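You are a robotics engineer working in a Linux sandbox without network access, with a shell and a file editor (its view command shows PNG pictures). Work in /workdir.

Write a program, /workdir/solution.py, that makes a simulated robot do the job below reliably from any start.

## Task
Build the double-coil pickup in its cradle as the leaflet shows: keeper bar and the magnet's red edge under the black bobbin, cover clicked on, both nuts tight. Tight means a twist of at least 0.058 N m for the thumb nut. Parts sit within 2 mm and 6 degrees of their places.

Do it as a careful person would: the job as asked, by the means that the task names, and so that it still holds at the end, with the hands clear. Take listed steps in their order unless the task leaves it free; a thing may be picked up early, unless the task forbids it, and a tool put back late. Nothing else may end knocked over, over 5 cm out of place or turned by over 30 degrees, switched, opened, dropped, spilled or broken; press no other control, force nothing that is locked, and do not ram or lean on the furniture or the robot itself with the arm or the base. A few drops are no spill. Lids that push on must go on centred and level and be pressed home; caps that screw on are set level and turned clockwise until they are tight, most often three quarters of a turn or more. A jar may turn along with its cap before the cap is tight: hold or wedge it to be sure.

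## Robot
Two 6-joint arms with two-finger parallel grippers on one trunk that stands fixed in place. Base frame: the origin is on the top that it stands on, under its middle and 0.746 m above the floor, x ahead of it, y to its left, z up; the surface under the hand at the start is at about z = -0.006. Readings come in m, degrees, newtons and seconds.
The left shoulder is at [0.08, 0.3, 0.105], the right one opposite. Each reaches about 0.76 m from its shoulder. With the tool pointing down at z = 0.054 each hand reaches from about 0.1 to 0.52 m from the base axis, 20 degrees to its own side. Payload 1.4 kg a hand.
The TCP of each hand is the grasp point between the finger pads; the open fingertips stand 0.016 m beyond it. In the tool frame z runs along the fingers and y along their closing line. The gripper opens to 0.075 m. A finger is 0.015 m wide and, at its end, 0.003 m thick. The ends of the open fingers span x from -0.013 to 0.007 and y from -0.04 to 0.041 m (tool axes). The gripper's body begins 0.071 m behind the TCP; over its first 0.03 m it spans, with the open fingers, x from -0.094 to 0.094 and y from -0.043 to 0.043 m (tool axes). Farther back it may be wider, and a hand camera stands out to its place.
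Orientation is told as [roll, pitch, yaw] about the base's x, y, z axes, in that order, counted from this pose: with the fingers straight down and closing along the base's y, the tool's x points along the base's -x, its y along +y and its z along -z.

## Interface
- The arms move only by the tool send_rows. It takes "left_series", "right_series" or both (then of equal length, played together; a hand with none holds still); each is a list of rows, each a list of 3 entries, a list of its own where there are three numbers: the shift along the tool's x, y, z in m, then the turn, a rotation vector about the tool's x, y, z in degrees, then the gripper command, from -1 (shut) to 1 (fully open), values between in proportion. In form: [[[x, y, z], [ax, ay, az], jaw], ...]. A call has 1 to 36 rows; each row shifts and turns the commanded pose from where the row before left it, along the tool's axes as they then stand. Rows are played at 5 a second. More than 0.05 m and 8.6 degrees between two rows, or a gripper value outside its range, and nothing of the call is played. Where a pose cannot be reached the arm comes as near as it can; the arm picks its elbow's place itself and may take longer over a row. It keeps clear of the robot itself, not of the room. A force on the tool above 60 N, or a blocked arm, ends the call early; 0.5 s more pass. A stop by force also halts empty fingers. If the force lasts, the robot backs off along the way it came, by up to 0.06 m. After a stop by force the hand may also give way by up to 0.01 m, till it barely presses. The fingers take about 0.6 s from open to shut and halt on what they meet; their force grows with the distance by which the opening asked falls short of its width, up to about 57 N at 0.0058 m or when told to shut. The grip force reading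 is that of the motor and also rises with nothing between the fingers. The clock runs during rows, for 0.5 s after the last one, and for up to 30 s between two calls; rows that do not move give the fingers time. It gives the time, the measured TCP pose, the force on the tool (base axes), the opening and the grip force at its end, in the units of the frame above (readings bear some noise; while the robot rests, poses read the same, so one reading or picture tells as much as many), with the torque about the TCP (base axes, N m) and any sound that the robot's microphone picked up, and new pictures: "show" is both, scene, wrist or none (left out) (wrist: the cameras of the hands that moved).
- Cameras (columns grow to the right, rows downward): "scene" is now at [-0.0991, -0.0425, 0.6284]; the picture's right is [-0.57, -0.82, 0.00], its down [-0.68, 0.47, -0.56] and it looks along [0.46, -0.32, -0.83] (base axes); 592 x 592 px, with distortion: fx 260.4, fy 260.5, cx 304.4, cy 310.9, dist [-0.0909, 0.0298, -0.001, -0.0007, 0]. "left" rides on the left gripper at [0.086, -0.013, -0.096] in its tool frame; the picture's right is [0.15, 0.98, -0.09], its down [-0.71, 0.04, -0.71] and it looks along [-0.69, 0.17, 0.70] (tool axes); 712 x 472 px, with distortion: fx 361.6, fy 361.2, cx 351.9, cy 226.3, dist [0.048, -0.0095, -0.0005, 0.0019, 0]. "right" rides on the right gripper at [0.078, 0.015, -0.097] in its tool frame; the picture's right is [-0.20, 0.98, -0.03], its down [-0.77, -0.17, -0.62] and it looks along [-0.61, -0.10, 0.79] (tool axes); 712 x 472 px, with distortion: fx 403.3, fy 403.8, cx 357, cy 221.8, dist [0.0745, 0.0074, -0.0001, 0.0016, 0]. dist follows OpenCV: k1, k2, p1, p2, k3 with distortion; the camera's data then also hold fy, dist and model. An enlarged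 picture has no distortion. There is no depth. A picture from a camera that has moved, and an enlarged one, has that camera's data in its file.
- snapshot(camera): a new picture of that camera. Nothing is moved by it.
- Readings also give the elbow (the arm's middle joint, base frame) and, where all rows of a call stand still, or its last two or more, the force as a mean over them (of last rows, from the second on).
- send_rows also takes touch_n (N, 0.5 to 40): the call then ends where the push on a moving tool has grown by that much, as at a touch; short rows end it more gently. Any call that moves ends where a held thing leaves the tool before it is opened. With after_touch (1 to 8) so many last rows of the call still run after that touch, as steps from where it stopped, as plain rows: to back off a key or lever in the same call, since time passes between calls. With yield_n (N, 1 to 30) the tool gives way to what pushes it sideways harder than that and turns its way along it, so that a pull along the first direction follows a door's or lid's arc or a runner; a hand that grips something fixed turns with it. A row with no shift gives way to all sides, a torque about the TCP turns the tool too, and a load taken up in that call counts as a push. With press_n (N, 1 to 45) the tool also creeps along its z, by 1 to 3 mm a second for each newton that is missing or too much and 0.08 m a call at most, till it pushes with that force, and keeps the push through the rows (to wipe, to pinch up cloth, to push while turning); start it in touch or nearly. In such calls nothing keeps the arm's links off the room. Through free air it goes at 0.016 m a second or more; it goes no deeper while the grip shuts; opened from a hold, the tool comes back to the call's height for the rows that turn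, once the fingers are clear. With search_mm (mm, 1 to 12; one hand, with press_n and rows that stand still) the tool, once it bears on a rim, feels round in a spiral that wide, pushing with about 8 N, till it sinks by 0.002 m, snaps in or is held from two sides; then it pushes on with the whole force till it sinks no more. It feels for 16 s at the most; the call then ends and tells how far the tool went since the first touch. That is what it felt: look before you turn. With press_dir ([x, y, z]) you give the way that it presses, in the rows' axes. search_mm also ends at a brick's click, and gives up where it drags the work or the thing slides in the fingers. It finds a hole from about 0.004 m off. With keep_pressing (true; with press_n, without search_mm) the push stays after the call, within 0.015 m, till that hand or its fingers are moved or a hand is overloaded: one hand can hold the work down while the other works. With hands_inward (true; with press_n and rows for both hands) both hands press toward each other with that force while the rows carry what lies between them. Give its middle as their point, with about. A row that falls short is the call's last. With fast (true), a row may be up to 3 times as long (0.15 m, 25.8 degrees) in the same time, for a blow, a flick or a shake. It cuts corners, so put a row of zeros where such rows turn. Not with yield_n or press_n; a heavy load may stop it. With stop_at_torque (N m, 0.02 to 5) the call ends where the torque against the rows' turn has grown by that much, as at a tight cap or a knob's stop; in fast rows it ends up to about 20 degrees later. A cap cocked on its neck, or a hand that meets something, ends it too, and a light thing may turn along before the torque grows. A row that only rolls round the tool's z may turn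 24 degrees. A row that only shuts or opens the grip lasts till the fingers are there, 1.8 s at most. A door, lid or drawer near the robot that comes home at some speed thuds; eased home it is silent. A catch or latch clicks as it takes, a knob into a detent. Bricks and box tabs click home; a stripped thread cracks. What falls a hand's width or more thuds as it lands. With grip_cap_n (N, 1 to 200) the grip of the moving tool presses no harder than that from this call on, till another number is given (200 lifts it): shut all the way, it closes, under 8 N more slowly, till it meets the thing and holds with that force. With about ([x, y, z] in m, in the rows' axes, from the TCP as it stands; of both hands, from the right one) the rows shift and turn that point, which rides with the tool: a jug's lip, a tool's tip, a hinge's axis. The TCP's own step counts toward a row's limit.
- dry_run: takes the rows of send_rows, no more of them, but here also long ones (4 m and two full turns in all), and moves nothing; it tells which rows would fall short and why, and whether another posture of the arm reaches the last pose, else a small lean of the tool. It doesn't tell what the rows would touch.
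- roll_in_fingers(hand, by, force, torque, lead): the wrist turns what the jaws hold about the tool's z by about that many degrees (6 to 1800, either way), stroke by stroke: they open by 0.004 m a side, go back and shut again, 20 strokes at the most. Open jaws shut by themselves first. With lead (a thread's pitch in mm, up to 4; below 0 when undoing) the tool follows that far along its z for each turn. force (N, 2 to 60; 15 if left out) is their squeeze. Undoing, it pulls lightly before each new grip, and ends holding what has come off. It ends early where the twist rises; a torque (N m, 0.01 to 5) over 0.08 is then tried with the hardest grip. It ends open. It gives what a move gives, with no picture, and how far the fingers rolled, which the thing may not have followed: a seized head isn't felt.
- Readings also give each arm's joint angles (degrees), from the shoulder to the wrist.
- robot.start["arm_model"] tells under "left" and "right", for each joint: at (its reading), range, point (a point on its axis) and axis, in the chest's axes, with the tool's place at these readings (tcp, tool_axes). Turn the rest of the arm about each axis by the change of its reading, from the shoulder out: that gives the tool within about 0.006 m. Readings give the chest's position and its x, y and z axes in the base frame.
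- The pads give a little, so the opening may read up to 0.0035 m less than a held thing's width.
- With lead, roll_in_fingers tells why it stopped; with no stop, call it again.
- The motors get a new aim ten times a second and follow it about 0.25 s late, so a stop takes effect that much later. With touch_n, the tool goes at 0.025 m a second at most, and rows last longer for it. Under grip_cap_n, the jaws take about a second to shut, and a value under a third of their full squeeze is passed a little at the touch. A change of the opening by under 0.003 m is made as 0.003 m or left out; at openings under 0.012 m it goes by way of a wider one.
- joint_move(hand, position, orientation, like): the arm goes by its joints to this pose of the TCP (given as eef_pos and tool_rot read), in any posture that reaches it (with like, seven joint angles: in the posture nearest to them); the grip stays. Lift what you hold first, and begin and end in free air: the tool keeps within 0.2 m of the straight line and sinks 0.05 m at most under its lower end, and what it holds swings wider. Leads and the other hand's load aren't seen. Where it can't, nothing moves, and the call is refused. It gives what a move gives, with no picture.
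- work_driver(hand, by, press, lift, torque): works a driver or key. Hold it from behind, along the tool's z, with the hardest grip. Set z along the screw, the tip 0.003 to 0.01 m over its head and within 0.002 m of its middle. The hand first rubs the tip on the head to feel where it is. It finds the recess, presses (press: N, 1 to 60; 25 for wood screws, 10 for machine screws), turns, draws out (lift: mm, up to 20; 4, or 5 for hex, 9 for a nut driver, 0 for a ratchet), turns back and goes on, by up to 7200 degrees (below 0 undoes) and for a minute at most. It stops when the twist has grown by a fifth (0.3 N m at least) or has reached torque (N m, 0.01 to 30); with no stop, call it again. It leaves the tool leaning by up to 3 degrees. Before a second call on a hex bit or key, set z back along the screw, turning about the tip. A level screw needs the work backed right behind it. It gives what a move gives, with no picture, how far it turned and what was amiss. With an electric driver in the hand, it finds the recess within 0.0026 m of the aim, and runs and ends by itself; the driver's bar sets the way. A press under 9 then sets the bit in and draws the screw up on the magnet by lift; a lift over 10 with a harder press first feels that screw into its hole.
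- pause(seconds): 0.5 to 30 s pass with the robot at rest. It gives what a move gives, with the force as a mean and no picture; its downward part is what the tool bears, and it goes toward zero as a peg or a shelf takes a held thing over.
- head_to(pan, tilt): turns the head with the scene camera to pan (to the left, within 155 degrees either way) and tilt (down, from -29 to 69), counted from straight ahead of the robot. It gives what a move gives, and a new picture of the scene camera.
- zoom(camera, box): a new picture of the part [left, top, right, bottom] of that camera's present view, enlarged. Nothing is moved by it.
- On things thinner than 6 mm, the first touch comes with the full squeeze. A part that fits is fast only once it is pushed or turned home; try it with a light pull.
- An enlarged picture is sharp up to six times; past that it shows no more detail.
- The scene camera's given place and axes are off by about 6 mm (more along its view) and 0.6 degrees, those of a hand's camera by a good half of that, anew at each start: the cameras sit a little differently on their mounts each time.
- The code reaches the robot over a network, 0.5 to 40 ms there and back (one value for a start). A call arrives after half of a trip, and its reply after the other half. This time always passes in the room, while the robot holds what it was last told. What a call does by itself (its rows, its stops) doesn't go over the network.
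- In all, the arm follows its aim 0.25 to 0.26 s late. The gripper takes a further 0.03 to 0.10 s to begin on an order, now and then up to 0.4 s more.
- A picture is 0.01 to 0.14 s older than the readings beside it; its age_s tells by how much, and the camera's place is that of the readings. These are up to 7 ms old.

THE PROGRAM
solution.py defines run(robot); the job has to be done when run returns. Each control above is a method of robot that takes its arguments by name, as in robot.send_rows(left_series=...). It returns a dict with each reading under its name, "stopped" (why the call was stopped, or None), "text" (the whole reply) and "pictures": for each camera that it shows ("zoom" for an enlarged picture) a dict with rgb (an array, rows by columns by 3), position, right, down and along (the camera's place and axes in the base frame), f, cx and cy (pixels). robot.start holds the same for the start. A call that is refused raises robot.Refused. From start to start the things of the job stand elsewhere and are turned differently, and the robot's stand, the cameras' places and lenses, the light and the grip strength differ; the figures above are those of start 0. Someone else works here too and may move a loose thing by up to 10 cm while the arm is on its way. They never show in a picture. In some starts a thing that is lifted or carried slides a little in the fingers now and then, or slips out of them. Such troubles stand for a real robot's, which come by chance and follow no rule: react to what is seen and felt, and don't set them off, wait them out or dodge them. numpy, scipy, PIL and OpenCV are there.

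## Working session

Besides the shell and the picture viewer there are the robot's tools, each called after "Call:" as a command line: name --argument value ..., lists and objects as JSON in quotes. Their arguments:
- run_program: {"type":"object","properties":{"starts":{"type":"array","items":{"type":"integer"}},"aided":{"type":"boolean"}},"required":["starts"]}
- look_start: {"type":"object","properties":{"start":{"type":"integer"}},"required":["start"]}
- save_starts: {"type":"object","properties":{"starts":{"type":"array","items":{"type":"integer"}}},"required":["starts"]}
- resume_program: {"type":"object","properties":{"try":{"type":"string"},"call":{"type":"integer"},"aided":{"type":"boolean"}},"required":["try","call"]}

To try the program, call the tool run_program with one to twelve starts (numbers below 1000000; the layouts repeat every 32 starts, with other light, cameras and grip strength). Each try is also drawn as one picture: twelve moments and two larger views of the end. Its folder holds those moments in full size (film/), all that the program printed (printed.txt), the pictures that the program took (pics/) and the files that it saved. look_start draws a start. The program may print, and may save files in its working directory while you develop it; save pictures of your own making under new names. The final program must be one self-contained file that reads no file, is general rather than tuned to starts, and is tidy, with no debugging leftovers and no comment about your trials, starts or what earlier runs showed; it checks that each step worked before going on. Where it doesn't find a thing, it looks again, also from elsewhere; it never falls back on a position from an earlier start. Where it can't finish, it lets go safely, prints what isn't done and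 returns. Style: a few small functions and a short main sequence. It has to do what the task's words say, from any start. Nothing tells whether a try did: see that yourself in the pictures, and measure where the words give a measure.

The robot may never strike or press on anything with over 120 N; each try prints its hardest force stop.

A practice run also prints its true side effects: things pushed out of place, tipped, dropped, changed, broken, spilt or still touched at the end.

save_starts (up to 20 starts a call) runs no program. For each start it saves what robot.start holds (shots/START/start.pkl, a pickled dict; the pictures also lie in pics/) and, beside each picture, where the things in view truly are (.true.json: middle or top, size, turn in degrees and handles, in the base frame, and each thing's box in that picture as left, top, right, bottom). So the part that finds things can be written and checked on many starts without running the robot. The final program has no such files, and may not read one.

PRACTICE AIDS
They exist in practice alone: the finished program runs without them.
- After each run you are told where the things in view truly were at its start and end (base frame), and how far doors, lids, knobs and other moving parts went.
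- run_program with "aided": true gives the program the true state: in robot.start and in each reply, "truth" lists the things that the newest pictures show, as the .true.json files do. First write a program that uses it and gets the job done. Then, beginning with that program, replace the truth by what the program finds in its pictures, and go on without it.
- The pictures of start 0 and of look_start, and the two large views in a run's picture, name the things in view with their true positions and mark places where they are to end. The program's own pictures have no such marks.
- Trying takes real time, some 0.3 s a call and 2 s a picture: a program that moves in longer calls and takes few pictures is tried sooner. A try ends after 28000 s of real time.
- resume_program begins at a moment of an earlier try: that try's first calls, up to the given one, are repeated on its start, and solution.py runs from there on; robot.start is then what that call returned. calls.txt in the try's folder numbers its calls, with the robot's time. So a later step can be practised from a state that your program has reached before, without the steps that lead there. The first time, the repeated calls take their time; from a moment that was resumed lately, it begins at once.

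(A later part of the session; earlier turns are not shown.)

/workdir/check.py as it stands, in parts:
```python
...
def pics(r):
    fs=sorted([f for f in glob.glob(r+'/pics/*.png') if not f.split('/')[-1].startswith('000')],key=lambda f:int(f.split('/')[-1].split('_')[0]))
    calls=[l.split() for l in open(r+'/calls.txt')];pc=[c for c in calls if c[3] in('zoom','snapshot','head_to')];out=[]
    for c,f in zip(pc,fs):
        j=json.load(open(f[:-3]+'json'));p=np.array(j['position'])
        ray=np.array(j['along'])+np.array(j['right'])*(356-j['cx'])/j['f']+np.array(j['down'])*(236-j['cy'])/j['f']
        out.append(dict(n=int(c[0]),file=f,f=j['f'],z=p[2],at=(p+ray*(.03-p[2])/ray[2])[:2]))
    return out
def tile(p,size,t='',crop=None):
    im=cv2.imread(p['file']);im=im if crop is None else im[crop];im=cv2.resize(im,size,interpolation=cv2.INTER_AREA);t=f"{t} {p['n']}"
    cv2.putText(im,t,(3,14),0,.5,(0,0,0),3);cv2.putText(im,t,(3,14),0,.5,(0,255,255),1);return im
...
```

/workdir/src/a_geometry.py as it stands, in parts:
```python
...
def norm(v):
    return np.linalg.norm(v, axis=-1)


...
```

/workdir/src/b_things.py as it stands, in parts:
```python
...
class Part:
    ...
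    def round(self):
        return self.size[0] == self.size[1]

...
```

```bash
cd /workdir && cmp solution.py tmp/final_v3.py && echo same; ls runs | tail -12; cat check.py; for d in runs/053*; do echo $d; grep -v -E "send_rows|zoom" $d/calls.txt | tail -n +3; done
```

```text
same
051_start203
051_start205
051_start214
051_start216
052_start194
052_start195
053_start206
053_start208
053_start218
053_start221
053_start226
053_start227
# montage of a final run's own pictures: bars+magnet, sleeves, last view; below: each nut's last four views
import sys,glob,json,cv2,numpy as np
def pics(r):
    fs=sorted([f for f in glob.glob(r+'/pics/*.png') if not f.split('/')[-1].startswith('000')],key=lambda f:int(f.split('/')[-1].split('_')[0]))
    calls=[l.split() for l in open(r+'/calls.txt')];pc=[c for c in calls if c[3] in('zoom','snapshot','head_to')];out=[]
    for c,f in zip(pc,fs):
        j=json.load(open(f[:-3]+'json'));p=np.array(j['position'])
        ray=np.array(j['along'])+np.array(j['right'])*(356-j['cx'])/j['f']+np.array(j['down'])*(236-j['cy'])/j['f']
        out.append(dict(n=int(c[0]),file=f,f=j['f'],z=p[2],at=(p+ray*(.03-p[2])/ray[2])[:2]))
    return out
def tile(p,size,t='',crop=None):
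    im=cv2.imread(p['file']);im=im if crop is None else im[crop];im=cv2.resize(im,size,interpolation=cv2.INTER_AREA);t=f"{t} {p['n']}"
    cv2.putText(im,t,(3,14),0,.5,(0,0,0),3);cv2.putText(im,t,(3,14),0,.5,(0,255,255),1);return im
if __name__=='__main__':
    rows=[];nuts=[]
    for r in sys.argv[1:]:
        P=pics(r);G=[[]]
        for p in P:
            if p['z']<.4 and np.linalg.norm(p['at']-P[-1]['at'])<.06:G[-1].append(p)
            elif G[-1]:G.append([])
        G=[g for g in G[1:] if len(g)>=3 and np.median(np.diff([p['n'] for p in g]))>2.5];print(r,[g[-1]['n'] for g in G])
        rows.append(np.hstack([tile(G[k][-1],(450,298),r[-3:]) for k in(2,4,7,-1)]))
        N=[[]]
        for p in G[-1]:
            if p['f']>1300:N[-1].append(p)
            elif N[-1]:N.append([])
        N=[n for n in N if len(n)>3];print('   strokes',[len(n)-1 for n in N])
        nuts.append(np.hstack([tile(p,(225,225),r[-3:],np.s_[110:410,206:506]) for n in N[-2:] for p in n[-4:]]))
    cv2.imwrite('tmp/check.jpg',np.vstack(rows));cv2.imwrite('tmp/nuts.jpg',np.vstack(nuts))
runs/053_start206
155 295.1 s snapshot
164 318.0 s snapshot
runs/053_start208
runs/053_start218
runs/053_start221
221 366.8 s snapshot
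261 453.0 s snapshot
302 521.4 s snapshot
327 564.4 s snapshot
364 626.8 s snapshot
runs/053_start226
runs/053_start227
263 576.1 s snapshot
272 577.1 s snapshot
```

```bash
cd /workdir && python3 check.py runs/053*; for d in runs/053*; do echo $d; tail -1 $d/calls.txt; cat $d/printed.txt; done
```

```text
runs/053_start206 [77, 112, 151, 331, 419, 466, 510, 564, 607, 891]
   strokes [17, 16]
runs/053_start208 [77, 108, 136, 166, 220, 280, 321, 362, 393, 435, 607]
   strokes [18]
runs/053_start218 [44, 80, 109, 154, 184, 242, 295, 341, 382, 428, 477, 750]
   strokes [16, 16]
runs/053_start221 [74, 103, 134, 168, 218, 470, 513, 554, 586, 627, 881]
   strokes [15, 15]
runs/053_start226 [71, 107, 158, 221, 254, 317, 361, 403, 438, 501, 769]
   strokes [14, 14]
runs/053_start227 [78, 122, 145, 247, 310, 376, 419, 463, 504, 560, 717]
   strokes [17]
runs/053_start206
893 1630.4 s send_rows
runs/053_start208
729 1254.1 s send_rows
runs/053_start218
751 1339.1 s send_rows
runs/053_start221
882 1511.8 s send_rows
runs/053_start226
770 1380.6 s send_rows
runs/053_start227
832 1556.5 s send_rowsTraceback (most recent call last):
  File "/workdir/check.py", line 29, in <module>
    cv2.imwrite('tmp/check.jpg',np.vstack(rows));cv2.imwrite('tmp/nuts.jpg',np.vstack(nuts))
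                                                                            ~~~~~~~~~^^^^^^
    return _nx.concatenate(arrs, 0, dtype=dtype, casting=casting)
           ~~~~~~~~~~~~~~~^^^^^^^^^^^^^^^^^^^^^^^^^^^^^^^^^^^^^^^
ValueError: all the input array dimensions except for the concatenation axis must match exactly, but along dimension 1, the array at index 0 has size 1800 and the array at index 1 has size 900
```

View /workdir/tmp/check.jpg

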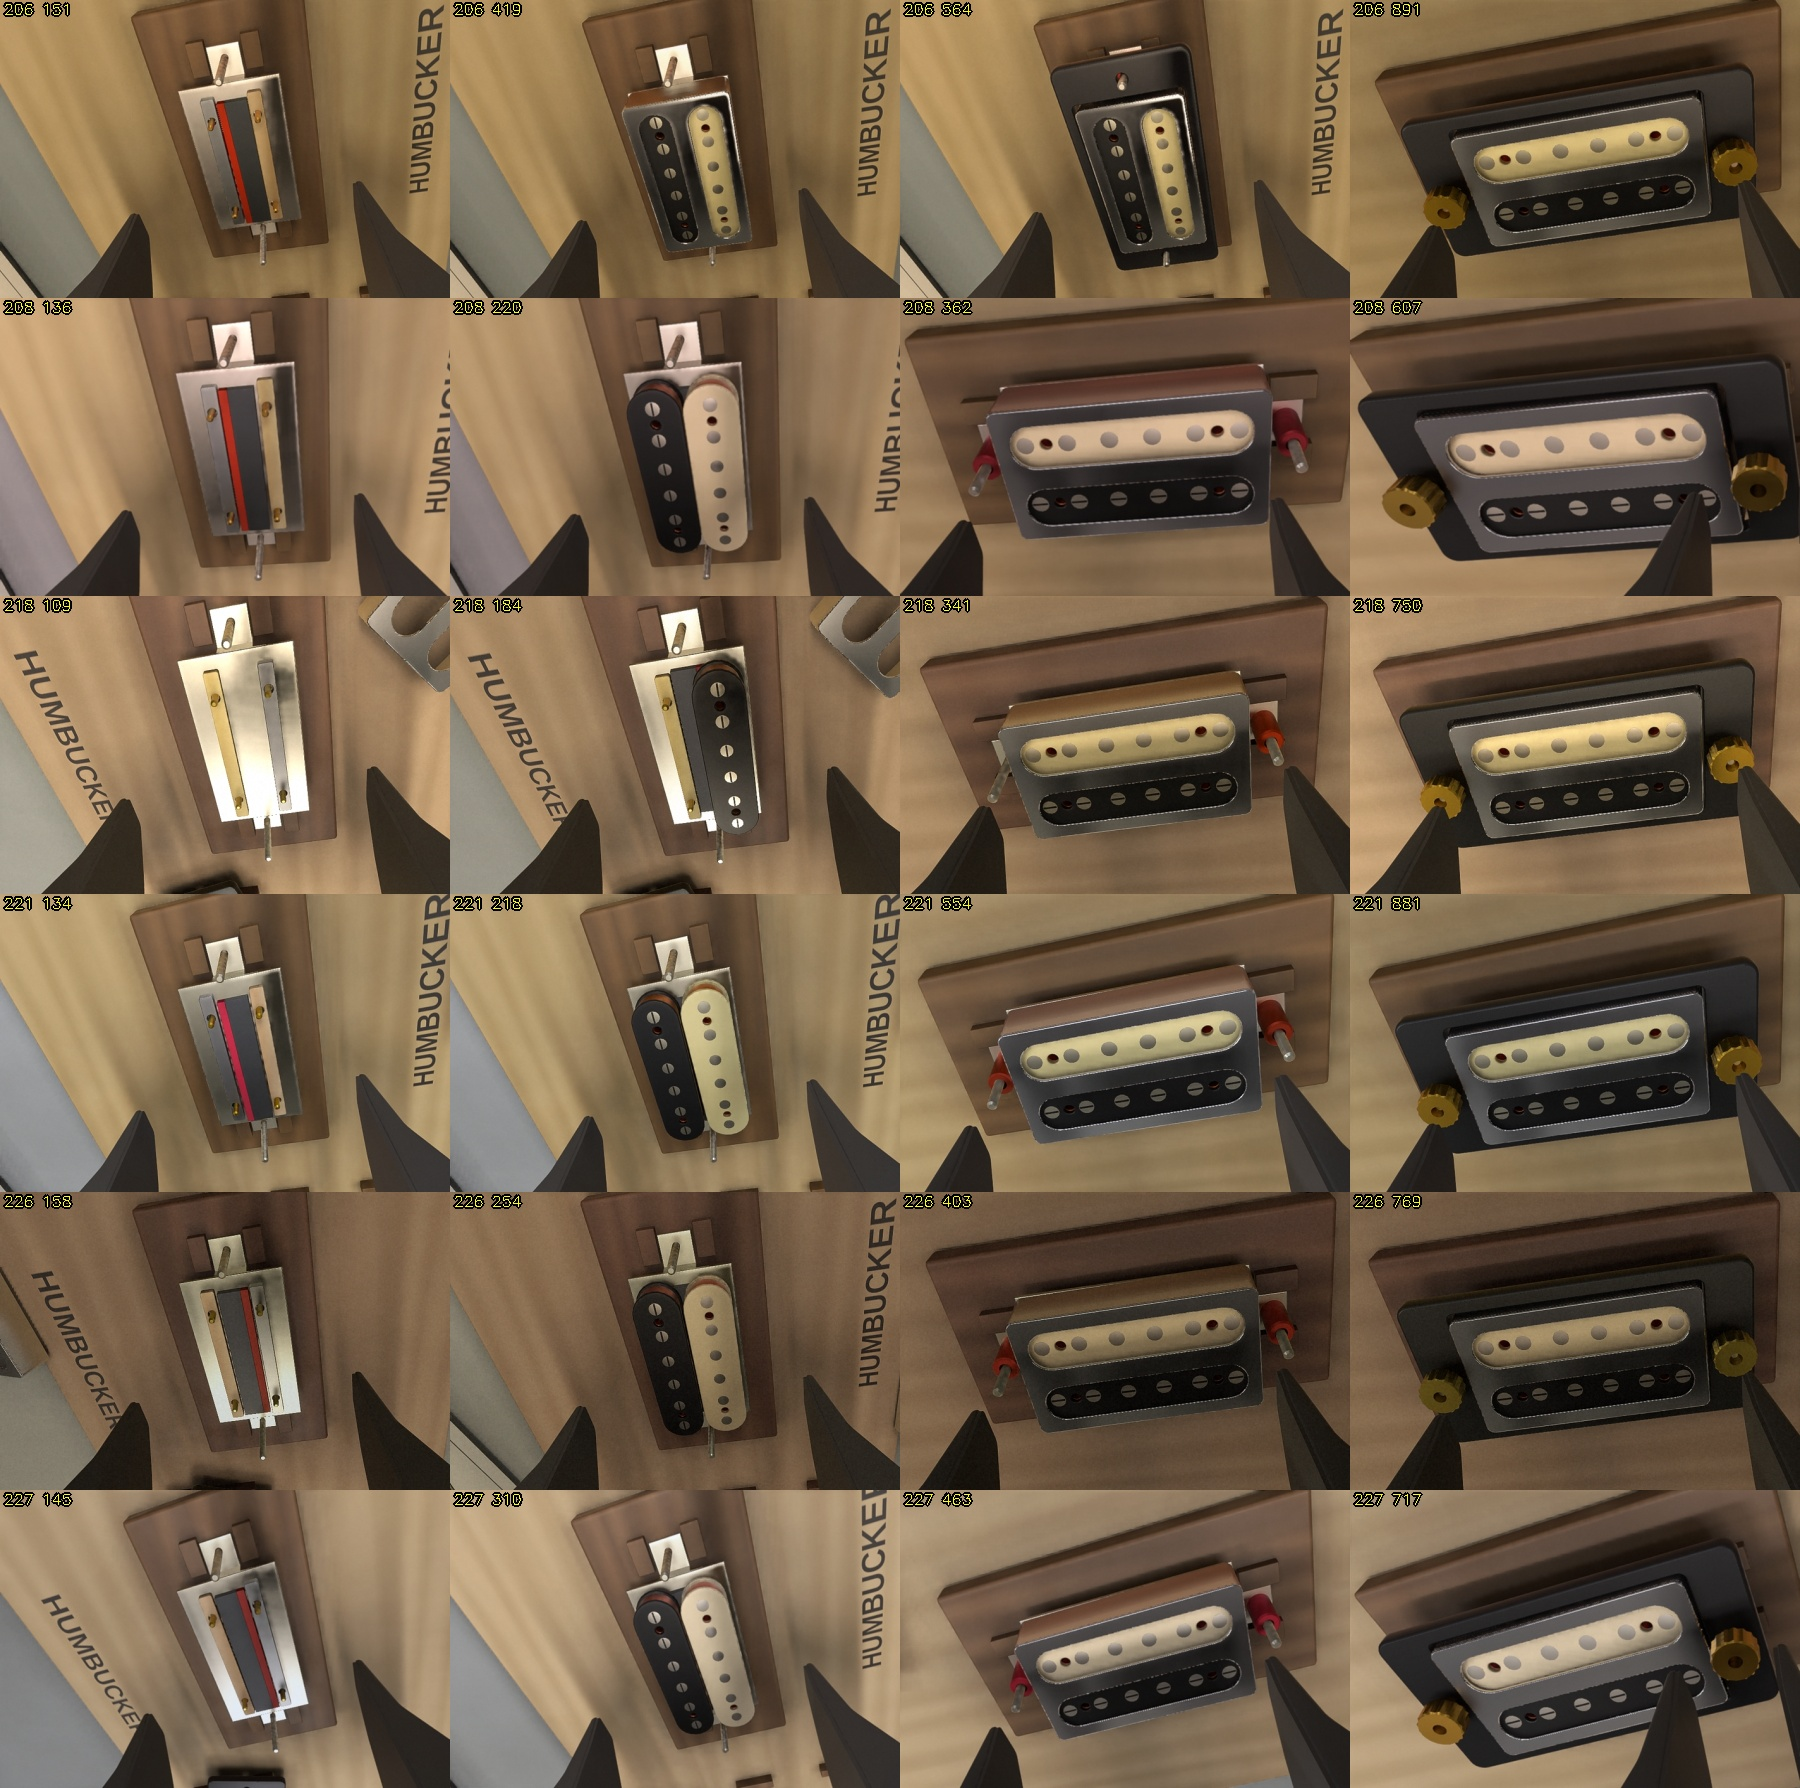

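View /workdir/tmp/nuts.jpg

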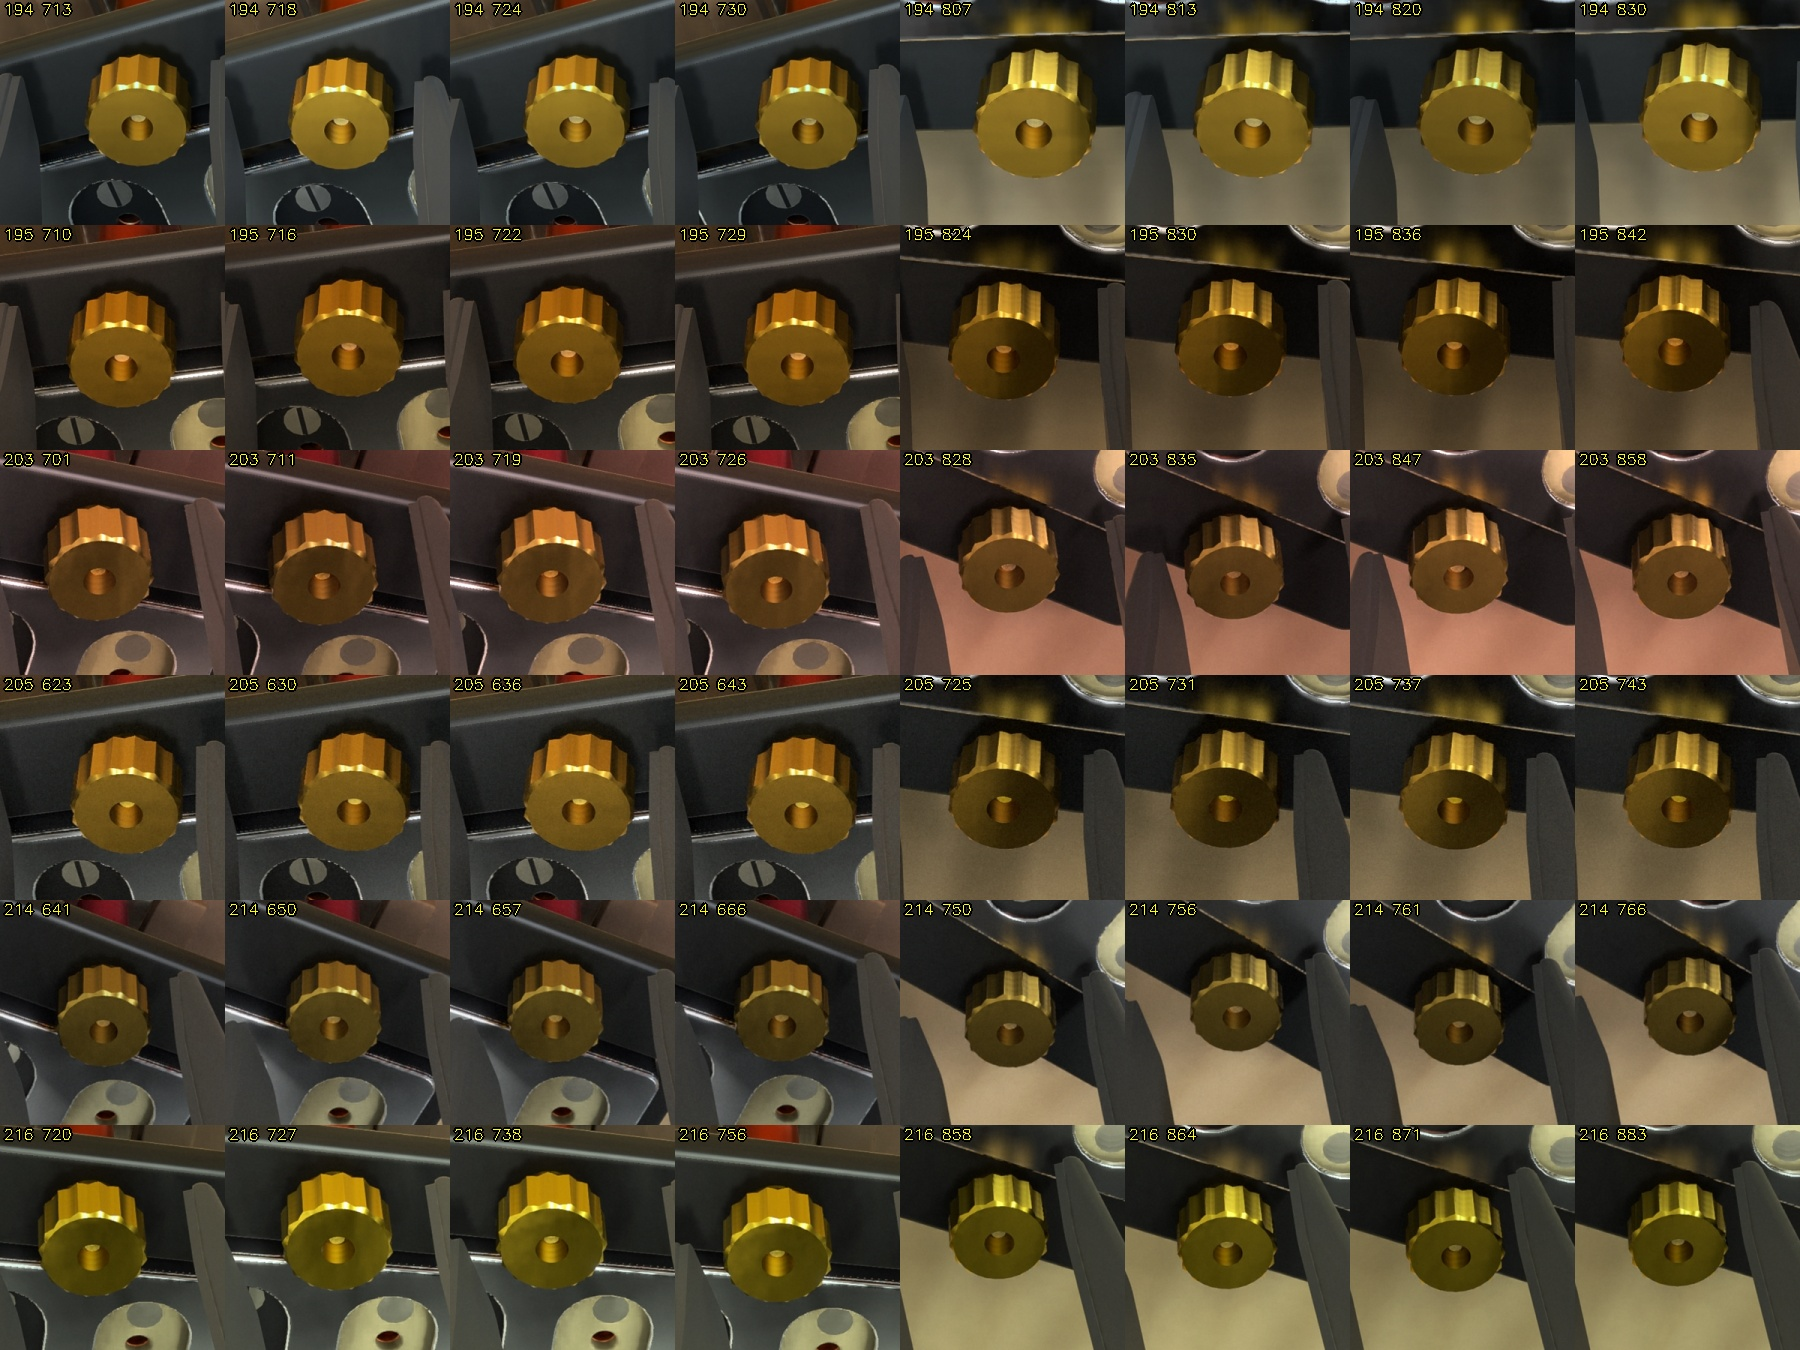

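```bash
cd /workdir && ./P <<'E'
from check import *
for r in ['runs/053_start208','runs/053_start227']:
    P=pics(r)
    print(r)
    for p in P:
        if p['n']>(560 if '208' in r else 670): print(p['n'],round(p['f']),round(p['z'],3),p['at'].round(3),p['file'].split('/')[-1])
E
```

```text
runs/053_start208
561 1550 0.172 [ 0.268 -0.228] 611_zoom.png
567 1549 0.171 [ 0.269 -0.228] 617_zoom.png
573 1560 0.171 [ 0.268 -0.228] 623_zoom.png
580 1549 0.171 [ 0.268 -0.229] 630_zoom.png
587 1570 0.171 [ 0.268 -0.229] 638_zoom.png
594 1550 0.171 [ 0.268 -0.229] 645_zoom.png
601 1558 0.172 [ 0.268 -0.229] 652_zoom.png
604 899 0.19 [ 0.276 -0.2  ] 655_zoom.png
607 973 0.184 [ 0.275 -0.206] 658_zoom.png
610 1492 0.172 [ 0.278 -0.139] 662_zoom.png
616 1502 0.172 [ 0.278 -0.139] 668_zoom.png
622 1492 0.172 [ 0.277 -0.139] 674_zoom.png
628 1492 0.171 [ 0.278 -0.139] 680_zoom.png
634 1492 0.172 [ 0.278 -0.139] 686_zoom.png
640 1500 0.172 [ 0.277 -0.139] 693_zoom.png
647 1492 0.172 [ 0.278 -0.138] 700_zoom.png
654 1493 0.172 [ 0.278 -0.138] 707_zoom.png
661 1492 0.172 [ 0.277 -0.138] 714_zoom.png
667 1493 0.172 [ 0.277 -0.138] 720_zoom.png
674 1492 0.172 [ 0.277 -0.138] 728_zoom.png
681 1492 0.172 [ 0.277 -0.139] 735_zoom.png
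687 1492 0.172 [ 0.277 -0.138] 741_zoom.png
694 1501 0.171 [ 0.278 -0.138] 748_zoom.png
701 1493 0.172 [ 0.277 -0.139] 755_zoom.png
708 1492 0.171 [ 0.277 -0.138] 763_zoom.png
713 1500 0.172 [ 0.278 -0.139] 768_zoom.png
719 1493 0.172 [ 0.278 -0.139] 774_zoom.png
725 1492 0.171 [ 0.278 -0.139] 780_zoom.png
728 889 0.188 [ 0.278 -0.199] 783_zoom.png
runs/053_start227
676 1522 0.161 [ 0.343 -0.334] 724_zoom.png
682 1513 0.16 [ 0.343 -0.334] 730_zoom.png
687 1512 0.16 [ 0.344 -0.333] 736_zoom.png
694 1522 0.161 [ 0.343 -0.334] 743_zoom.png
700 1532 0.161 [ 0.343 -0.334] 749_zoom.png
706 1513 0.16 [ 0.342 -0.333] 755_zoom.png
711 1521 0.16 [ 0.342 -0.334] 760_zoom.png
714 782 0.171 [ 0.328 -0.309] 763_zoom.png
717 942 0.167 [ 0.33  -0.307] 766_zoom.png
720 1721 0.161 [ 0.33  -0.247] 769_zoom.png
726 1708 0.161 [ 0.33  -0.247] 776_zoom.png
732 1709 0.162 [ 0.33  -0.247] 782_zoom.png
739 1708 0.161 [ 0.33  -0.247] 789_zoom.png
746 1720 0.161 [ 0.33  -0.246] 796_zoom.png
752 1720 0.161 [ 0.331 -0.246] 802_zoom.png
758 1720 0.161 [ 0.33  -0.247] 808_zoom.png
764 1708 0.16 [ 0.33  -0.247] 815_zoom.png
770 1720 0.161 [ 0.33  -0.246] 821_zoom.png
776 1720 0.161 [ 0.33  -0.246] 827_zoom.png
783 1721 0.161 [ 0.33  -0.247] 834_zoom.png
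789 1708 0.16 [ 0.33  -0.246] 840_zoom.png
796 1721 0.161 [ 0.33  -0.246] 847_zoom.png
804 1721 0.161 [ 0.33  -0.247] 856_zoom.png
810 1696 0.16 [ 0.33  -0.246] 862_zoom.png
816 1696 0.161 [ 0.331 -0.246] 868_zoom.png
822 1721 0.16 [ 0.33  -0.246] 874_zoom.png
828 1708 0.161 [ 0.33  -0.246] 880_zoom.png
831 780 0.172 [ 0.329 -0.309] 883_zoom.png
```

```bash
cd /workdir && cat src/i_run.py && cat src/h_build.py
```

```text
def run(robot):
    builder = Builder(robot)
    to_do = [(builder.fit, part) for part in PARTS] + [(builder.tighten, nut) for nut in (RIGHT_NUT, LEFT_NUT)]
    try:
        builder.persist(builder.get_ready)
        while to_do:
            builder.persist(*to_do[0])
            to_do.pop(0)
    except builder.mishaps as trouble:
        print(f"Stopped: {trouble}. Not done:", ", ".join(f"{step.__name__} the {part.name}" for step, part in to_do))
        with suppress(*builder.mishaps):
            builder.free_fingers()
    with suppress(*builder.mishaps):
        if builder.busy:
            builder.park(builder.busy)


# ---------------------------------------------------------------- building

class Builder(Worker):
    """Fits the parts onto the base plate."""

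    ATTEMPTS = 12

    def register(self, view):
        """Correct the hand's pose, and the view's, by where the work is seen."""
        arm, built, cradle = self.right, self.bench.built(), self.bench.cradle
        fit = locate(view, built, cradle, [1.2, 1.2, 0.4, 0.15, 0.15, 0.5], 2)
        if fit.share < 0.5:
            fit = best([fit, locate(view, built, cradle, [3, 3, 0.6, 0.2, 0.2, 1], 4)])
        DBG.pic('work', view, [(built, fit.T)] + [b[:2] for b in view.blockers[1:]], '%.2f' % fit.share); DBG.fit = fit  #D
        if fit.share < 0.3:
            raise Trouble("the work is not where it was")
        view.move(cradle @ inv(fit.T))
        arm.trim = gap(arm.truly(arm.read, arm.angles, arm.errors), view.camera @ inv(arm.camera))

    def look_at_work(self, points):
        self.right.trim *= [1, 1, 0, 0, 0, 0]
        return self.right.look(np.vstack([box(self.bench.cradle, 104, 50, 0, 25), points]))

    def watch(self, part):
        """One picture tells how the part sits in the fingers, and where the hand is over the work."""
        arm = self.right
        if arm.opening < self.hold.width - 3.5:
            raise Trouble("the " + part.name + " has left the fingers")
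        view = self.look_at_work(part.corners(arm.hand @ self.held, 2))
        DBG.keep('watch', view, part=part.name, hand=arm.hand, held=self.held, bench=DBG.bench(self.bench))  #D
        model = Group([(part.shape, self.held)])
        own = locate(view, model, arm.hand, [1, 0.3, 0.5, 0.4, 1, 0.4])
        slid = locate(view, model, arm.hand, [4, 0.3, 3, 0.5, 8, 0.5], 1 if own.share > 0.7 else 4, 800)
        if slid.share > own.share + 0.12:
            DBG.log('SLID', own.share, slid.share, six_of(inv(arm.hand) @ slid.T))  #D
            held = self.held = inv(arm.hand) @ slid.T @ self.held
        else:
            held = inv(arm.hand) @ own.T @ self.held
        view.blockers.append((part.shape, arm.hand @ held, 0.8))
        self.register(view)
        DBG.log('watch', own.share, slid.share, 'held', six_of(held @ inv(self.held))[[0, 1, 2, 4]].round(1), DBG.fit.share, 'trim', arm.trim[:3].round(1), 'off', six_of(inv(self.hold.seat) @ arm.hand @ held).round(1), 'F', arm.push)  #D
        return held

    def insert(self, part):
        """Set the part down on its guides, lifting it and aiming anew until it goes on."""
        arm, seat, entry = self.right, self.hold.seat, part.entry * Shape.scale
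        outward = shift(*self.bench.cradle[:3, 1] * np.sign(part.at[1]) * 0.7) @ seat
        self.travel(arm, outward @ shift(z=entry + 8) @ inv(self.held))
        for k in range(20):
            held = self.watch(part)
            lowest = max(part.seat * Shape.scale, part.floor * Shape.scale + held[2, 3])
            x, y, z = (inv(seat) @ arm.hand @ held)[:3, 3]
            if lowest > entry - 1.3:
                if z < lowest + 2 and norm([x / 2, y]) < 0.3 + 0.01 * k:
                    break
                arm.settle(seat @ shift(z=lowest + 1.2) @ inv(held), 0.3, 0.6)
            elif z < entry - 1.3 and norm([x, y]) < 1.5:
                arm.sink((outward if part.shape is BAR else seat) @ shift(z=lowest) @ inv(held), TOUCH + 2, 2)
                break
            elif z > entry + 4:
                arm.settle(outward @ shift(z=entry + 1.7) @ inv(held), 0.6, 0.9)
            else:
                aim = seat @ shift(*carry(turn(z=137.5 * k), [0.3 * np.sqrt(max(0, k - 2)), 0, 0]))
                arm.settle(aim @ shift(z=entry + 1.7) @ inv(held), 0.45, 0.9)
                arm.sink(aim @ shift(z=entry - 2.5) @ inv(held))
        else:
            raise Trouble("the " + part.name + " does not go on")
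        DBG.log('SUNK', part.name, 'pecks', k, six_of(inv(seat) @ arm.hand @ held).round(1), arm.push)  #D
        if part.shape is NUT:
            self.stroke(part, -100, arm.hand[2, 3] - 2)
        self.release(arm)

    def inspect(self, part, yaw):
        """The part's pose on the work."""
        arm, bench, seat = self.right, self.bench, self.bench.spot(*part.at, part.seat)
        arm.jaw = WIDE_OPEN
        for viewpoint in (bench.spot(z=44, yaw=yaw), bench.spot(*part.at, 56, yaw)):
            arm.go(viewpoint)
            view = self.look_at_work(box(bench.cradle, 112, 60, 0, 30))
            DBG.keep('inspect', view, part=part.name, bench=DBG.bench(bench))  #D
            view.blockers.append((part.shape, seat, 1.0))
            self.register(view)
            view.blockers[-1] = (bench.built(), bench.cradle, -0.5)
            fit = best(locate(view, part.shape, seat @ shift(z=z), [0.7, 0.7, 1.5, 2, 2, 1], 2) for z in (0, 3))
            DBG.log('INSPECT', part.name, DBG.fit.share, fit.share, fit.count, six_of(inv(seat) @ fit.T).round(1), bench.colour(view, part, fit.T).round()); DBG.pic('inspect', view, [(part.shape, fit.T)], '%.2f' % fit.share)  #D
            if fit.share > 0.48 and (part is not BAR_MAGNET or part.tint(*bench.colour(view, part, fit.T))):
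                return fit.T
        bench.loose.pop(part, None)
        raise Trouble("the " + part.name + " is not on its place")

    def press(self, part, force, along, yaw):
        arm = self.right
        top = self.bench.spot(part.at[0] + along, part.at[1], part.seat + part.size[2], yaw)
        arm.open_to(part.pushers * Shape.scale)
        arm.run_in(top @ shift(z=10))
        arm.settle(top @ shift(z=8), 0.7, 1.5)
        arm.sink(top @ shift(z=-3), step=2)
        arm.sink(top @ shift(z=-12), force, 4 + force / 12)
        DBG.log('pressed', arm.push, arm.heard_snap)  #D
        arm.follow([top @ shift(z=15)], stride=8)

    def press_home(self, part, yaw):
        """Check that the part is in its place, pressing it down while it stands high or has yet to click."""
        bench, seat = self.bench, self.bench.spot(*part.at, part.seat)
        bench.loose[part] = seat
        for along in (0, -15, 15, None):
            bench.loose[part] = self.inspect(part, yaw)
            miss = six_of(inv(seat) @ bench.loose[part])
            placed = part.round or (miss[2] < 2.2 and norm(miss[:2]) < 1.6 and norm(miss[3:]) < 5)
            if placed and (part is not PICKUP_COVER or self.right.heard_snap or along is None):
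                del bench.loose[part]
                play = np.array([1, 1, part.shape is NUT, 0, 0, 1]) * (part is not PICKUP_COVER)
                bench.seated[part] = seat @ offset(miss * play)
                return
            if along is not None:
                self.press(part, (42 if part is PICKUP_COVER else 9) + 8 * bool(along), along, yaw)
        raise Trouble("the " + part.name + " does not go down")

    def fit(self, part):
        self.fetch(part)
        yaw = 90 if part.round else self.bench.facing
        if self.hold:
            yaw = yaw_of(inv(self.bench.cradle) @ self.hold.seat @ self.hold.pose)
            self.insert(part)
        else:
            self.travel(self.right, self.bench.spot(z=56, yaw=yaw))
        self.press_home(part, yaw)

    def persist(self, step, *parts):
        """Do a step; after a mishap, free the fingers and begin again."""
        for attempt in range(1, self.ATTEMPTS + 1):
            try:
                if attempt > 1:
                    self.free_fingers()
                return step(*parts)
            except self.mishaps:
                DBG.log('TROUBLE', repr(__import__('sys').exception()))  #D
                if attempt == self.ATTEMPTS:
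                    raise

    def free_fingers(self):
        """Draw back and look at the bench anew. A part is let go if on its guides, else laid on a free spot."""
        bench, hold = self.bench, self.hold
        for arm in self.arms:
            arm.play(arm.way_back, 8)
        if self.robot_base is None:
            return
        if hold and bench.on_guides(hold.part, hold.arm.hand @ self.held):
            bench.loose[hold.part], self.hold = bench.spot(*hold.part.at, hold.part.seat), None
        if self.busy and not (self.hold and hold.arm.opening > hold.width - 3.5):
            self.release(self.busy)
        self.aligned(self.survey())
        if self.hold:
            spots = sorted(bench.free_spots(hold.part), key=lambda spot: abs(hold.arm.distance(spot) - 280))
            pairs = [pair for spot in spots[:12:3] for pair in lay_downs(hold.part, spot)]
            self.lay_down(*min(pairs, key=lambda pair: hold.cost(pair[0])))

    def stroke(self, nut, roll, height, pace=16):
        """Turn the hand about the nut's screw till the wrist has that roll."""
        arm = self.right
        axis = shift(*self.bench.spot(*nut.at)[:2, 3], height)
        start = wrap(yaw_of(arm.hand) - arm.bearing(axis))
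        yaws = arm.bearing(axis) + np.linspace(start, roll, int(abs(roll - start) / pace) + 2)
        arm.follow([axis @ turn(z=yaw) for yaw in yaws], fast=True)
        return axis @ turn(z=yaws[-1])

    def nut_gap(self, nut):
        """How far the nut stands over the ring. The ring and the cover also tell where the hand is."""
        arm, bench, seat = self.right, self.bench, self.bench.spot(*nut.at, nut.seat)
        view = arm.look(box(bench.spot(*nut.at), 30, 30, 15, 35), 6)
        DBG.keep('nut', view, part=nut.name, bench=DBG.bench(self.bench))  #D
        view.blockers.append((NUT, seat @ shift(z=1), 2.5))
        around = Group([(part.shape, inv(seat) @ bench.seated[part]) for part in (PICKUP_COVER, MOUNTING_RING)])
        found = locate(view, around, seat, [2.5, 2.5, 0.5, 0.1, 0.1, 0.7], 4)
        view.blockers.pop()
        if found.share > 0.35:
            arm.trim[:2] += 0.6 * gap(found.T, seat)[:2]
        fit = locate(view, NUT, found.T @ shift(z=1), [0.4, 0.4, 2, 0.1, 0.1, 0.1])
        DBG.pic('nut', view, [(NUT, fit.T), (around, found.T)], '%.2f' % fit.share); DBG.fit = (found.share, fit.share)  #D
        if fit.share < 0.3:
            raise Trouble("the " + nut.name + " is not between the fingers")
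        seen, eye = (carry(inv(found.T), T[:3, 3]) for T in (fit.T, view.camera))
        return seen[2] - eye[2] * (seen[:2] @ eye[:2]) / (eye[:2] @ eye[:2])

    def tighten(self, nut):
        """Turn the nut clockwise, stroke by stroke, until it stands still on the ring and the pads slip on it."""
        arm, gaps = self.right, self.gaps[nut]
        height = self.bench.spot(z=nut.floor)[2, 3]
        arm.jaw = 22
        self.travel(arm, self.bench.spot(*nut.at, 40, 90), 5)
        self.register(self.look_at_work(nut.corners(self.bench.seated[nut])))
        arm.run_in(self.bench.spot(*nut.at, nut.floor + 2, 90))
        for _ in range(30):
            start = self.stroke(nut, 100, height + 2.5, 21)
            gaps.append(self.nut_gap(nut))
            DBG.log('gap', gaps[-1], DBG.nut(self.bench, nut), six_of(inv(self.bench.spot(*nut.at)) @ arm.hand)[:3].round(1), np.array(DBG.fit), arm.trim[:3].round(1))  #D
            now = np.median(gaps[-4:])
            if len(gaps) > 7 and now < gaps[0] - 1 and abs(np.median(gaps[-8:-4]) - now) < 0.25:
                self.bench.seated[nut] = self.bench.spot(*nut.at, nut.seat)
                self.release(arm)
                return self.inspect(nut, 90)
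            arm.settle(start @ shift(z=-2.5), 1.2, 1.0)
            arm.grip(28)
            if arm.opening < 0.7 * nut.size[0]:
                raise Trouble("the fingers missed the " + nut.name)
            with suppress(Trouble):
                self.stroke(nut, -100, arm.hand[2, 3] - 1.5)
            arm.open_to(22)
        raise Trouble("the " + nut.name + " does not come down")
```

```bash
cd /workdir && cat > check2.py <<'E'
# last four views of each nut + last view
import sys
from check import *
nuts=[]
for r in sys.argv[1:]:
    P=pics(r);N=[[]]
    for p in P[-70:]:
        if p['f']>1300 and p['z']<.4 and np.linalg.norm(p['at']-P[-1]['at'])<.09:N[-1].append(p)
        elif N[-1]:N.append([])
    N=[n for n in N if len(n)>6];print(r,'strokes',[len(n)-1 for n in N])
    nuts.append(np.hstack([tile(p,(200,200),r[-3:],np.s_[110:410,206:506]) for n in N[-2:] for p in [n[0]]+n[-3:]]+[tile(P[-1],(302,200),'end')]))
cv2.imwrite('tmp/nuts.jpg',np.vstack(nuts))
E
python3 check2.py runs/053*; ./P <<'E'
from check import *
def show(r,a,b,name,cols=6):
    P=[p for p in pics(r) if a<=p['n']<=b]
    T=[tile(p,(300,200)) for p in P]
    while len(T)%cols:T.append(T[0]*0)
    cv2.imwrite(name,np.vstack([np.hstack(T[i:i+cols]) for i in range(0,len(T),cols)]));print(len(P))
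show('runs/053_start206',150,335,'tmp/m206.jpg')
show('runs/053_start221',215,472,'tmp/m221.jpg',8)
show('runs/053_start227',145,312,'tmp/m227.jpg')
E
```

```text
runs/053_start206 strokes [17, 16]
runs/053_start208 strokes [18, 18]
runs/053_start218 strokes [16, 16]
runs/053_start221 strokes [15, 15]
runs/053_start226 strokes [14, 14]
runs/053_start227 strokes [17, 17]
44
65
39
```

View /workdir/tmp/nuts.jpg

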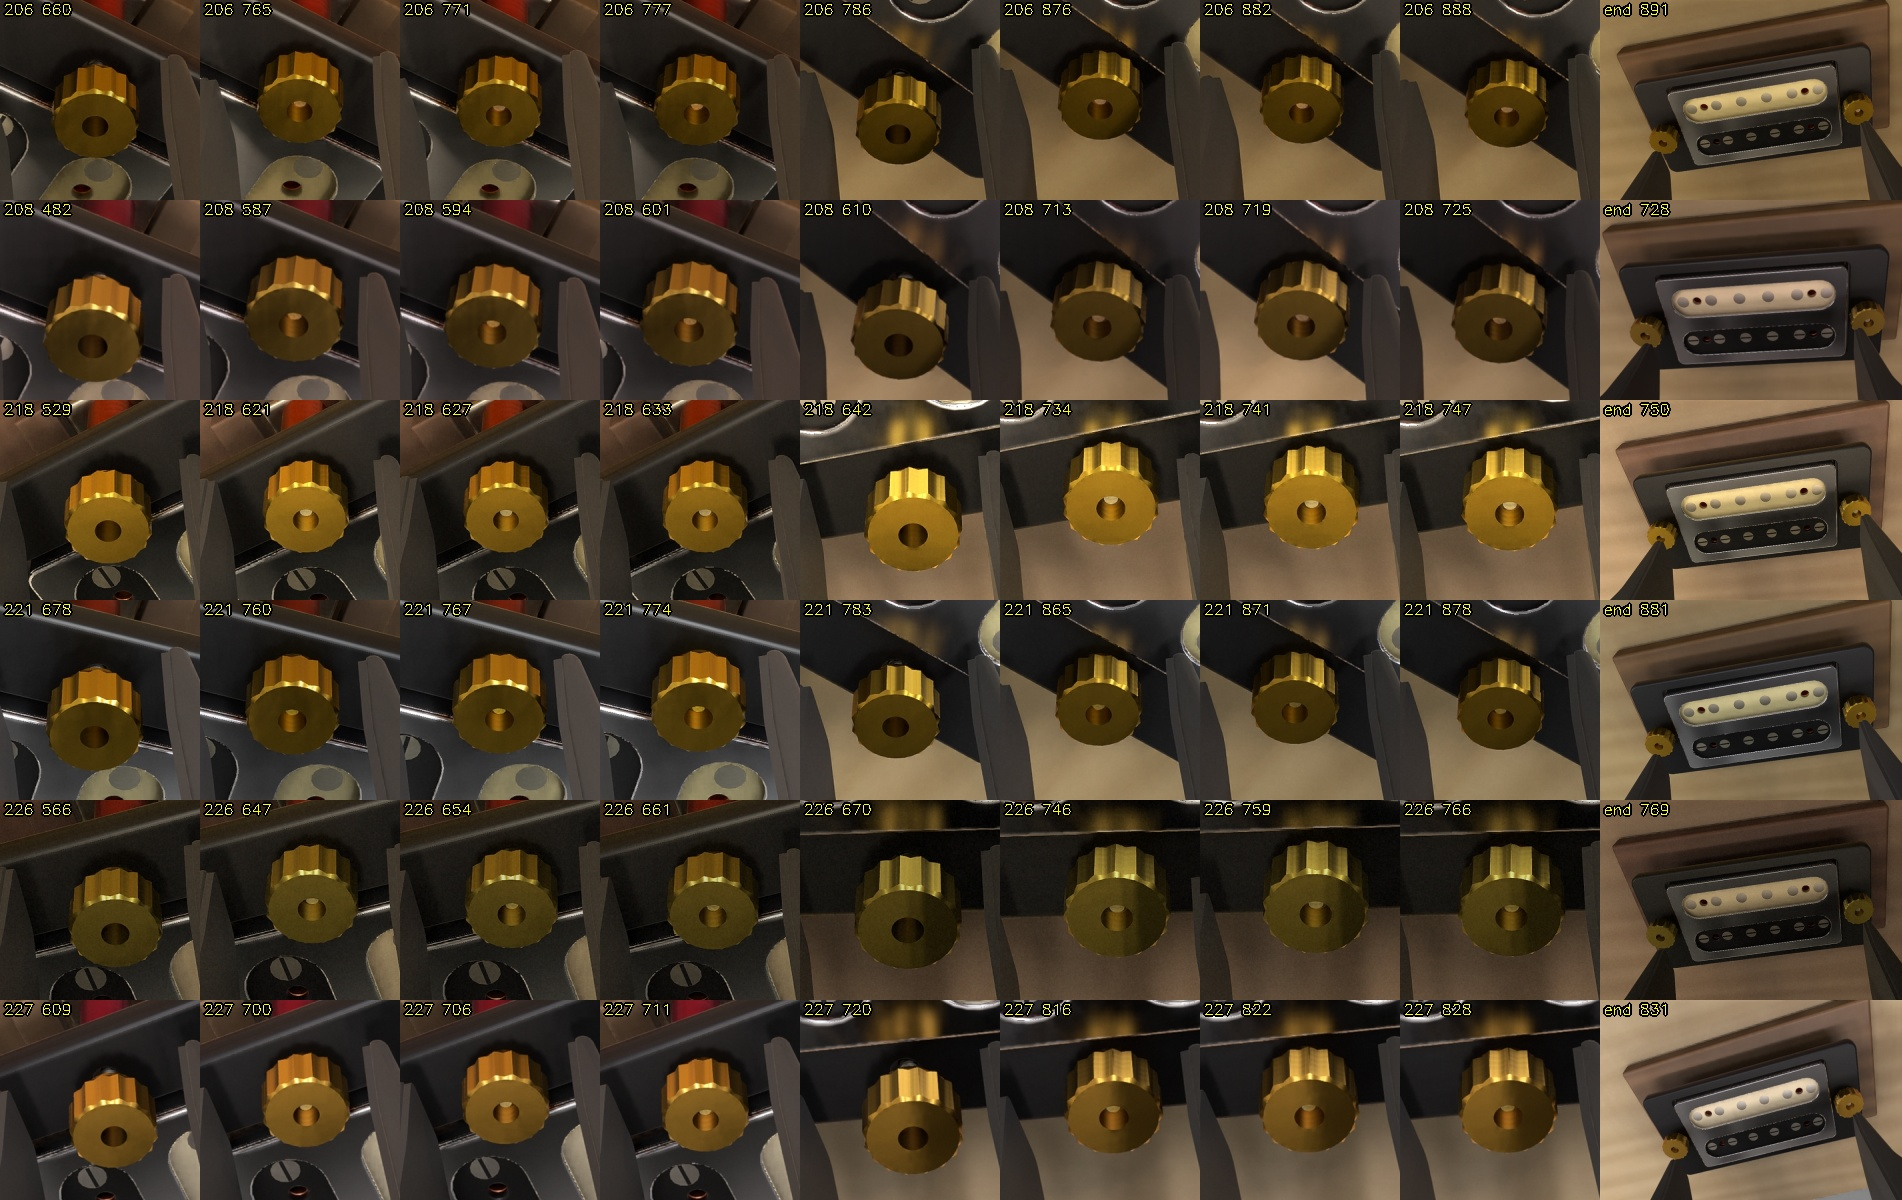

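View /workdir/tmp/m221.jpg

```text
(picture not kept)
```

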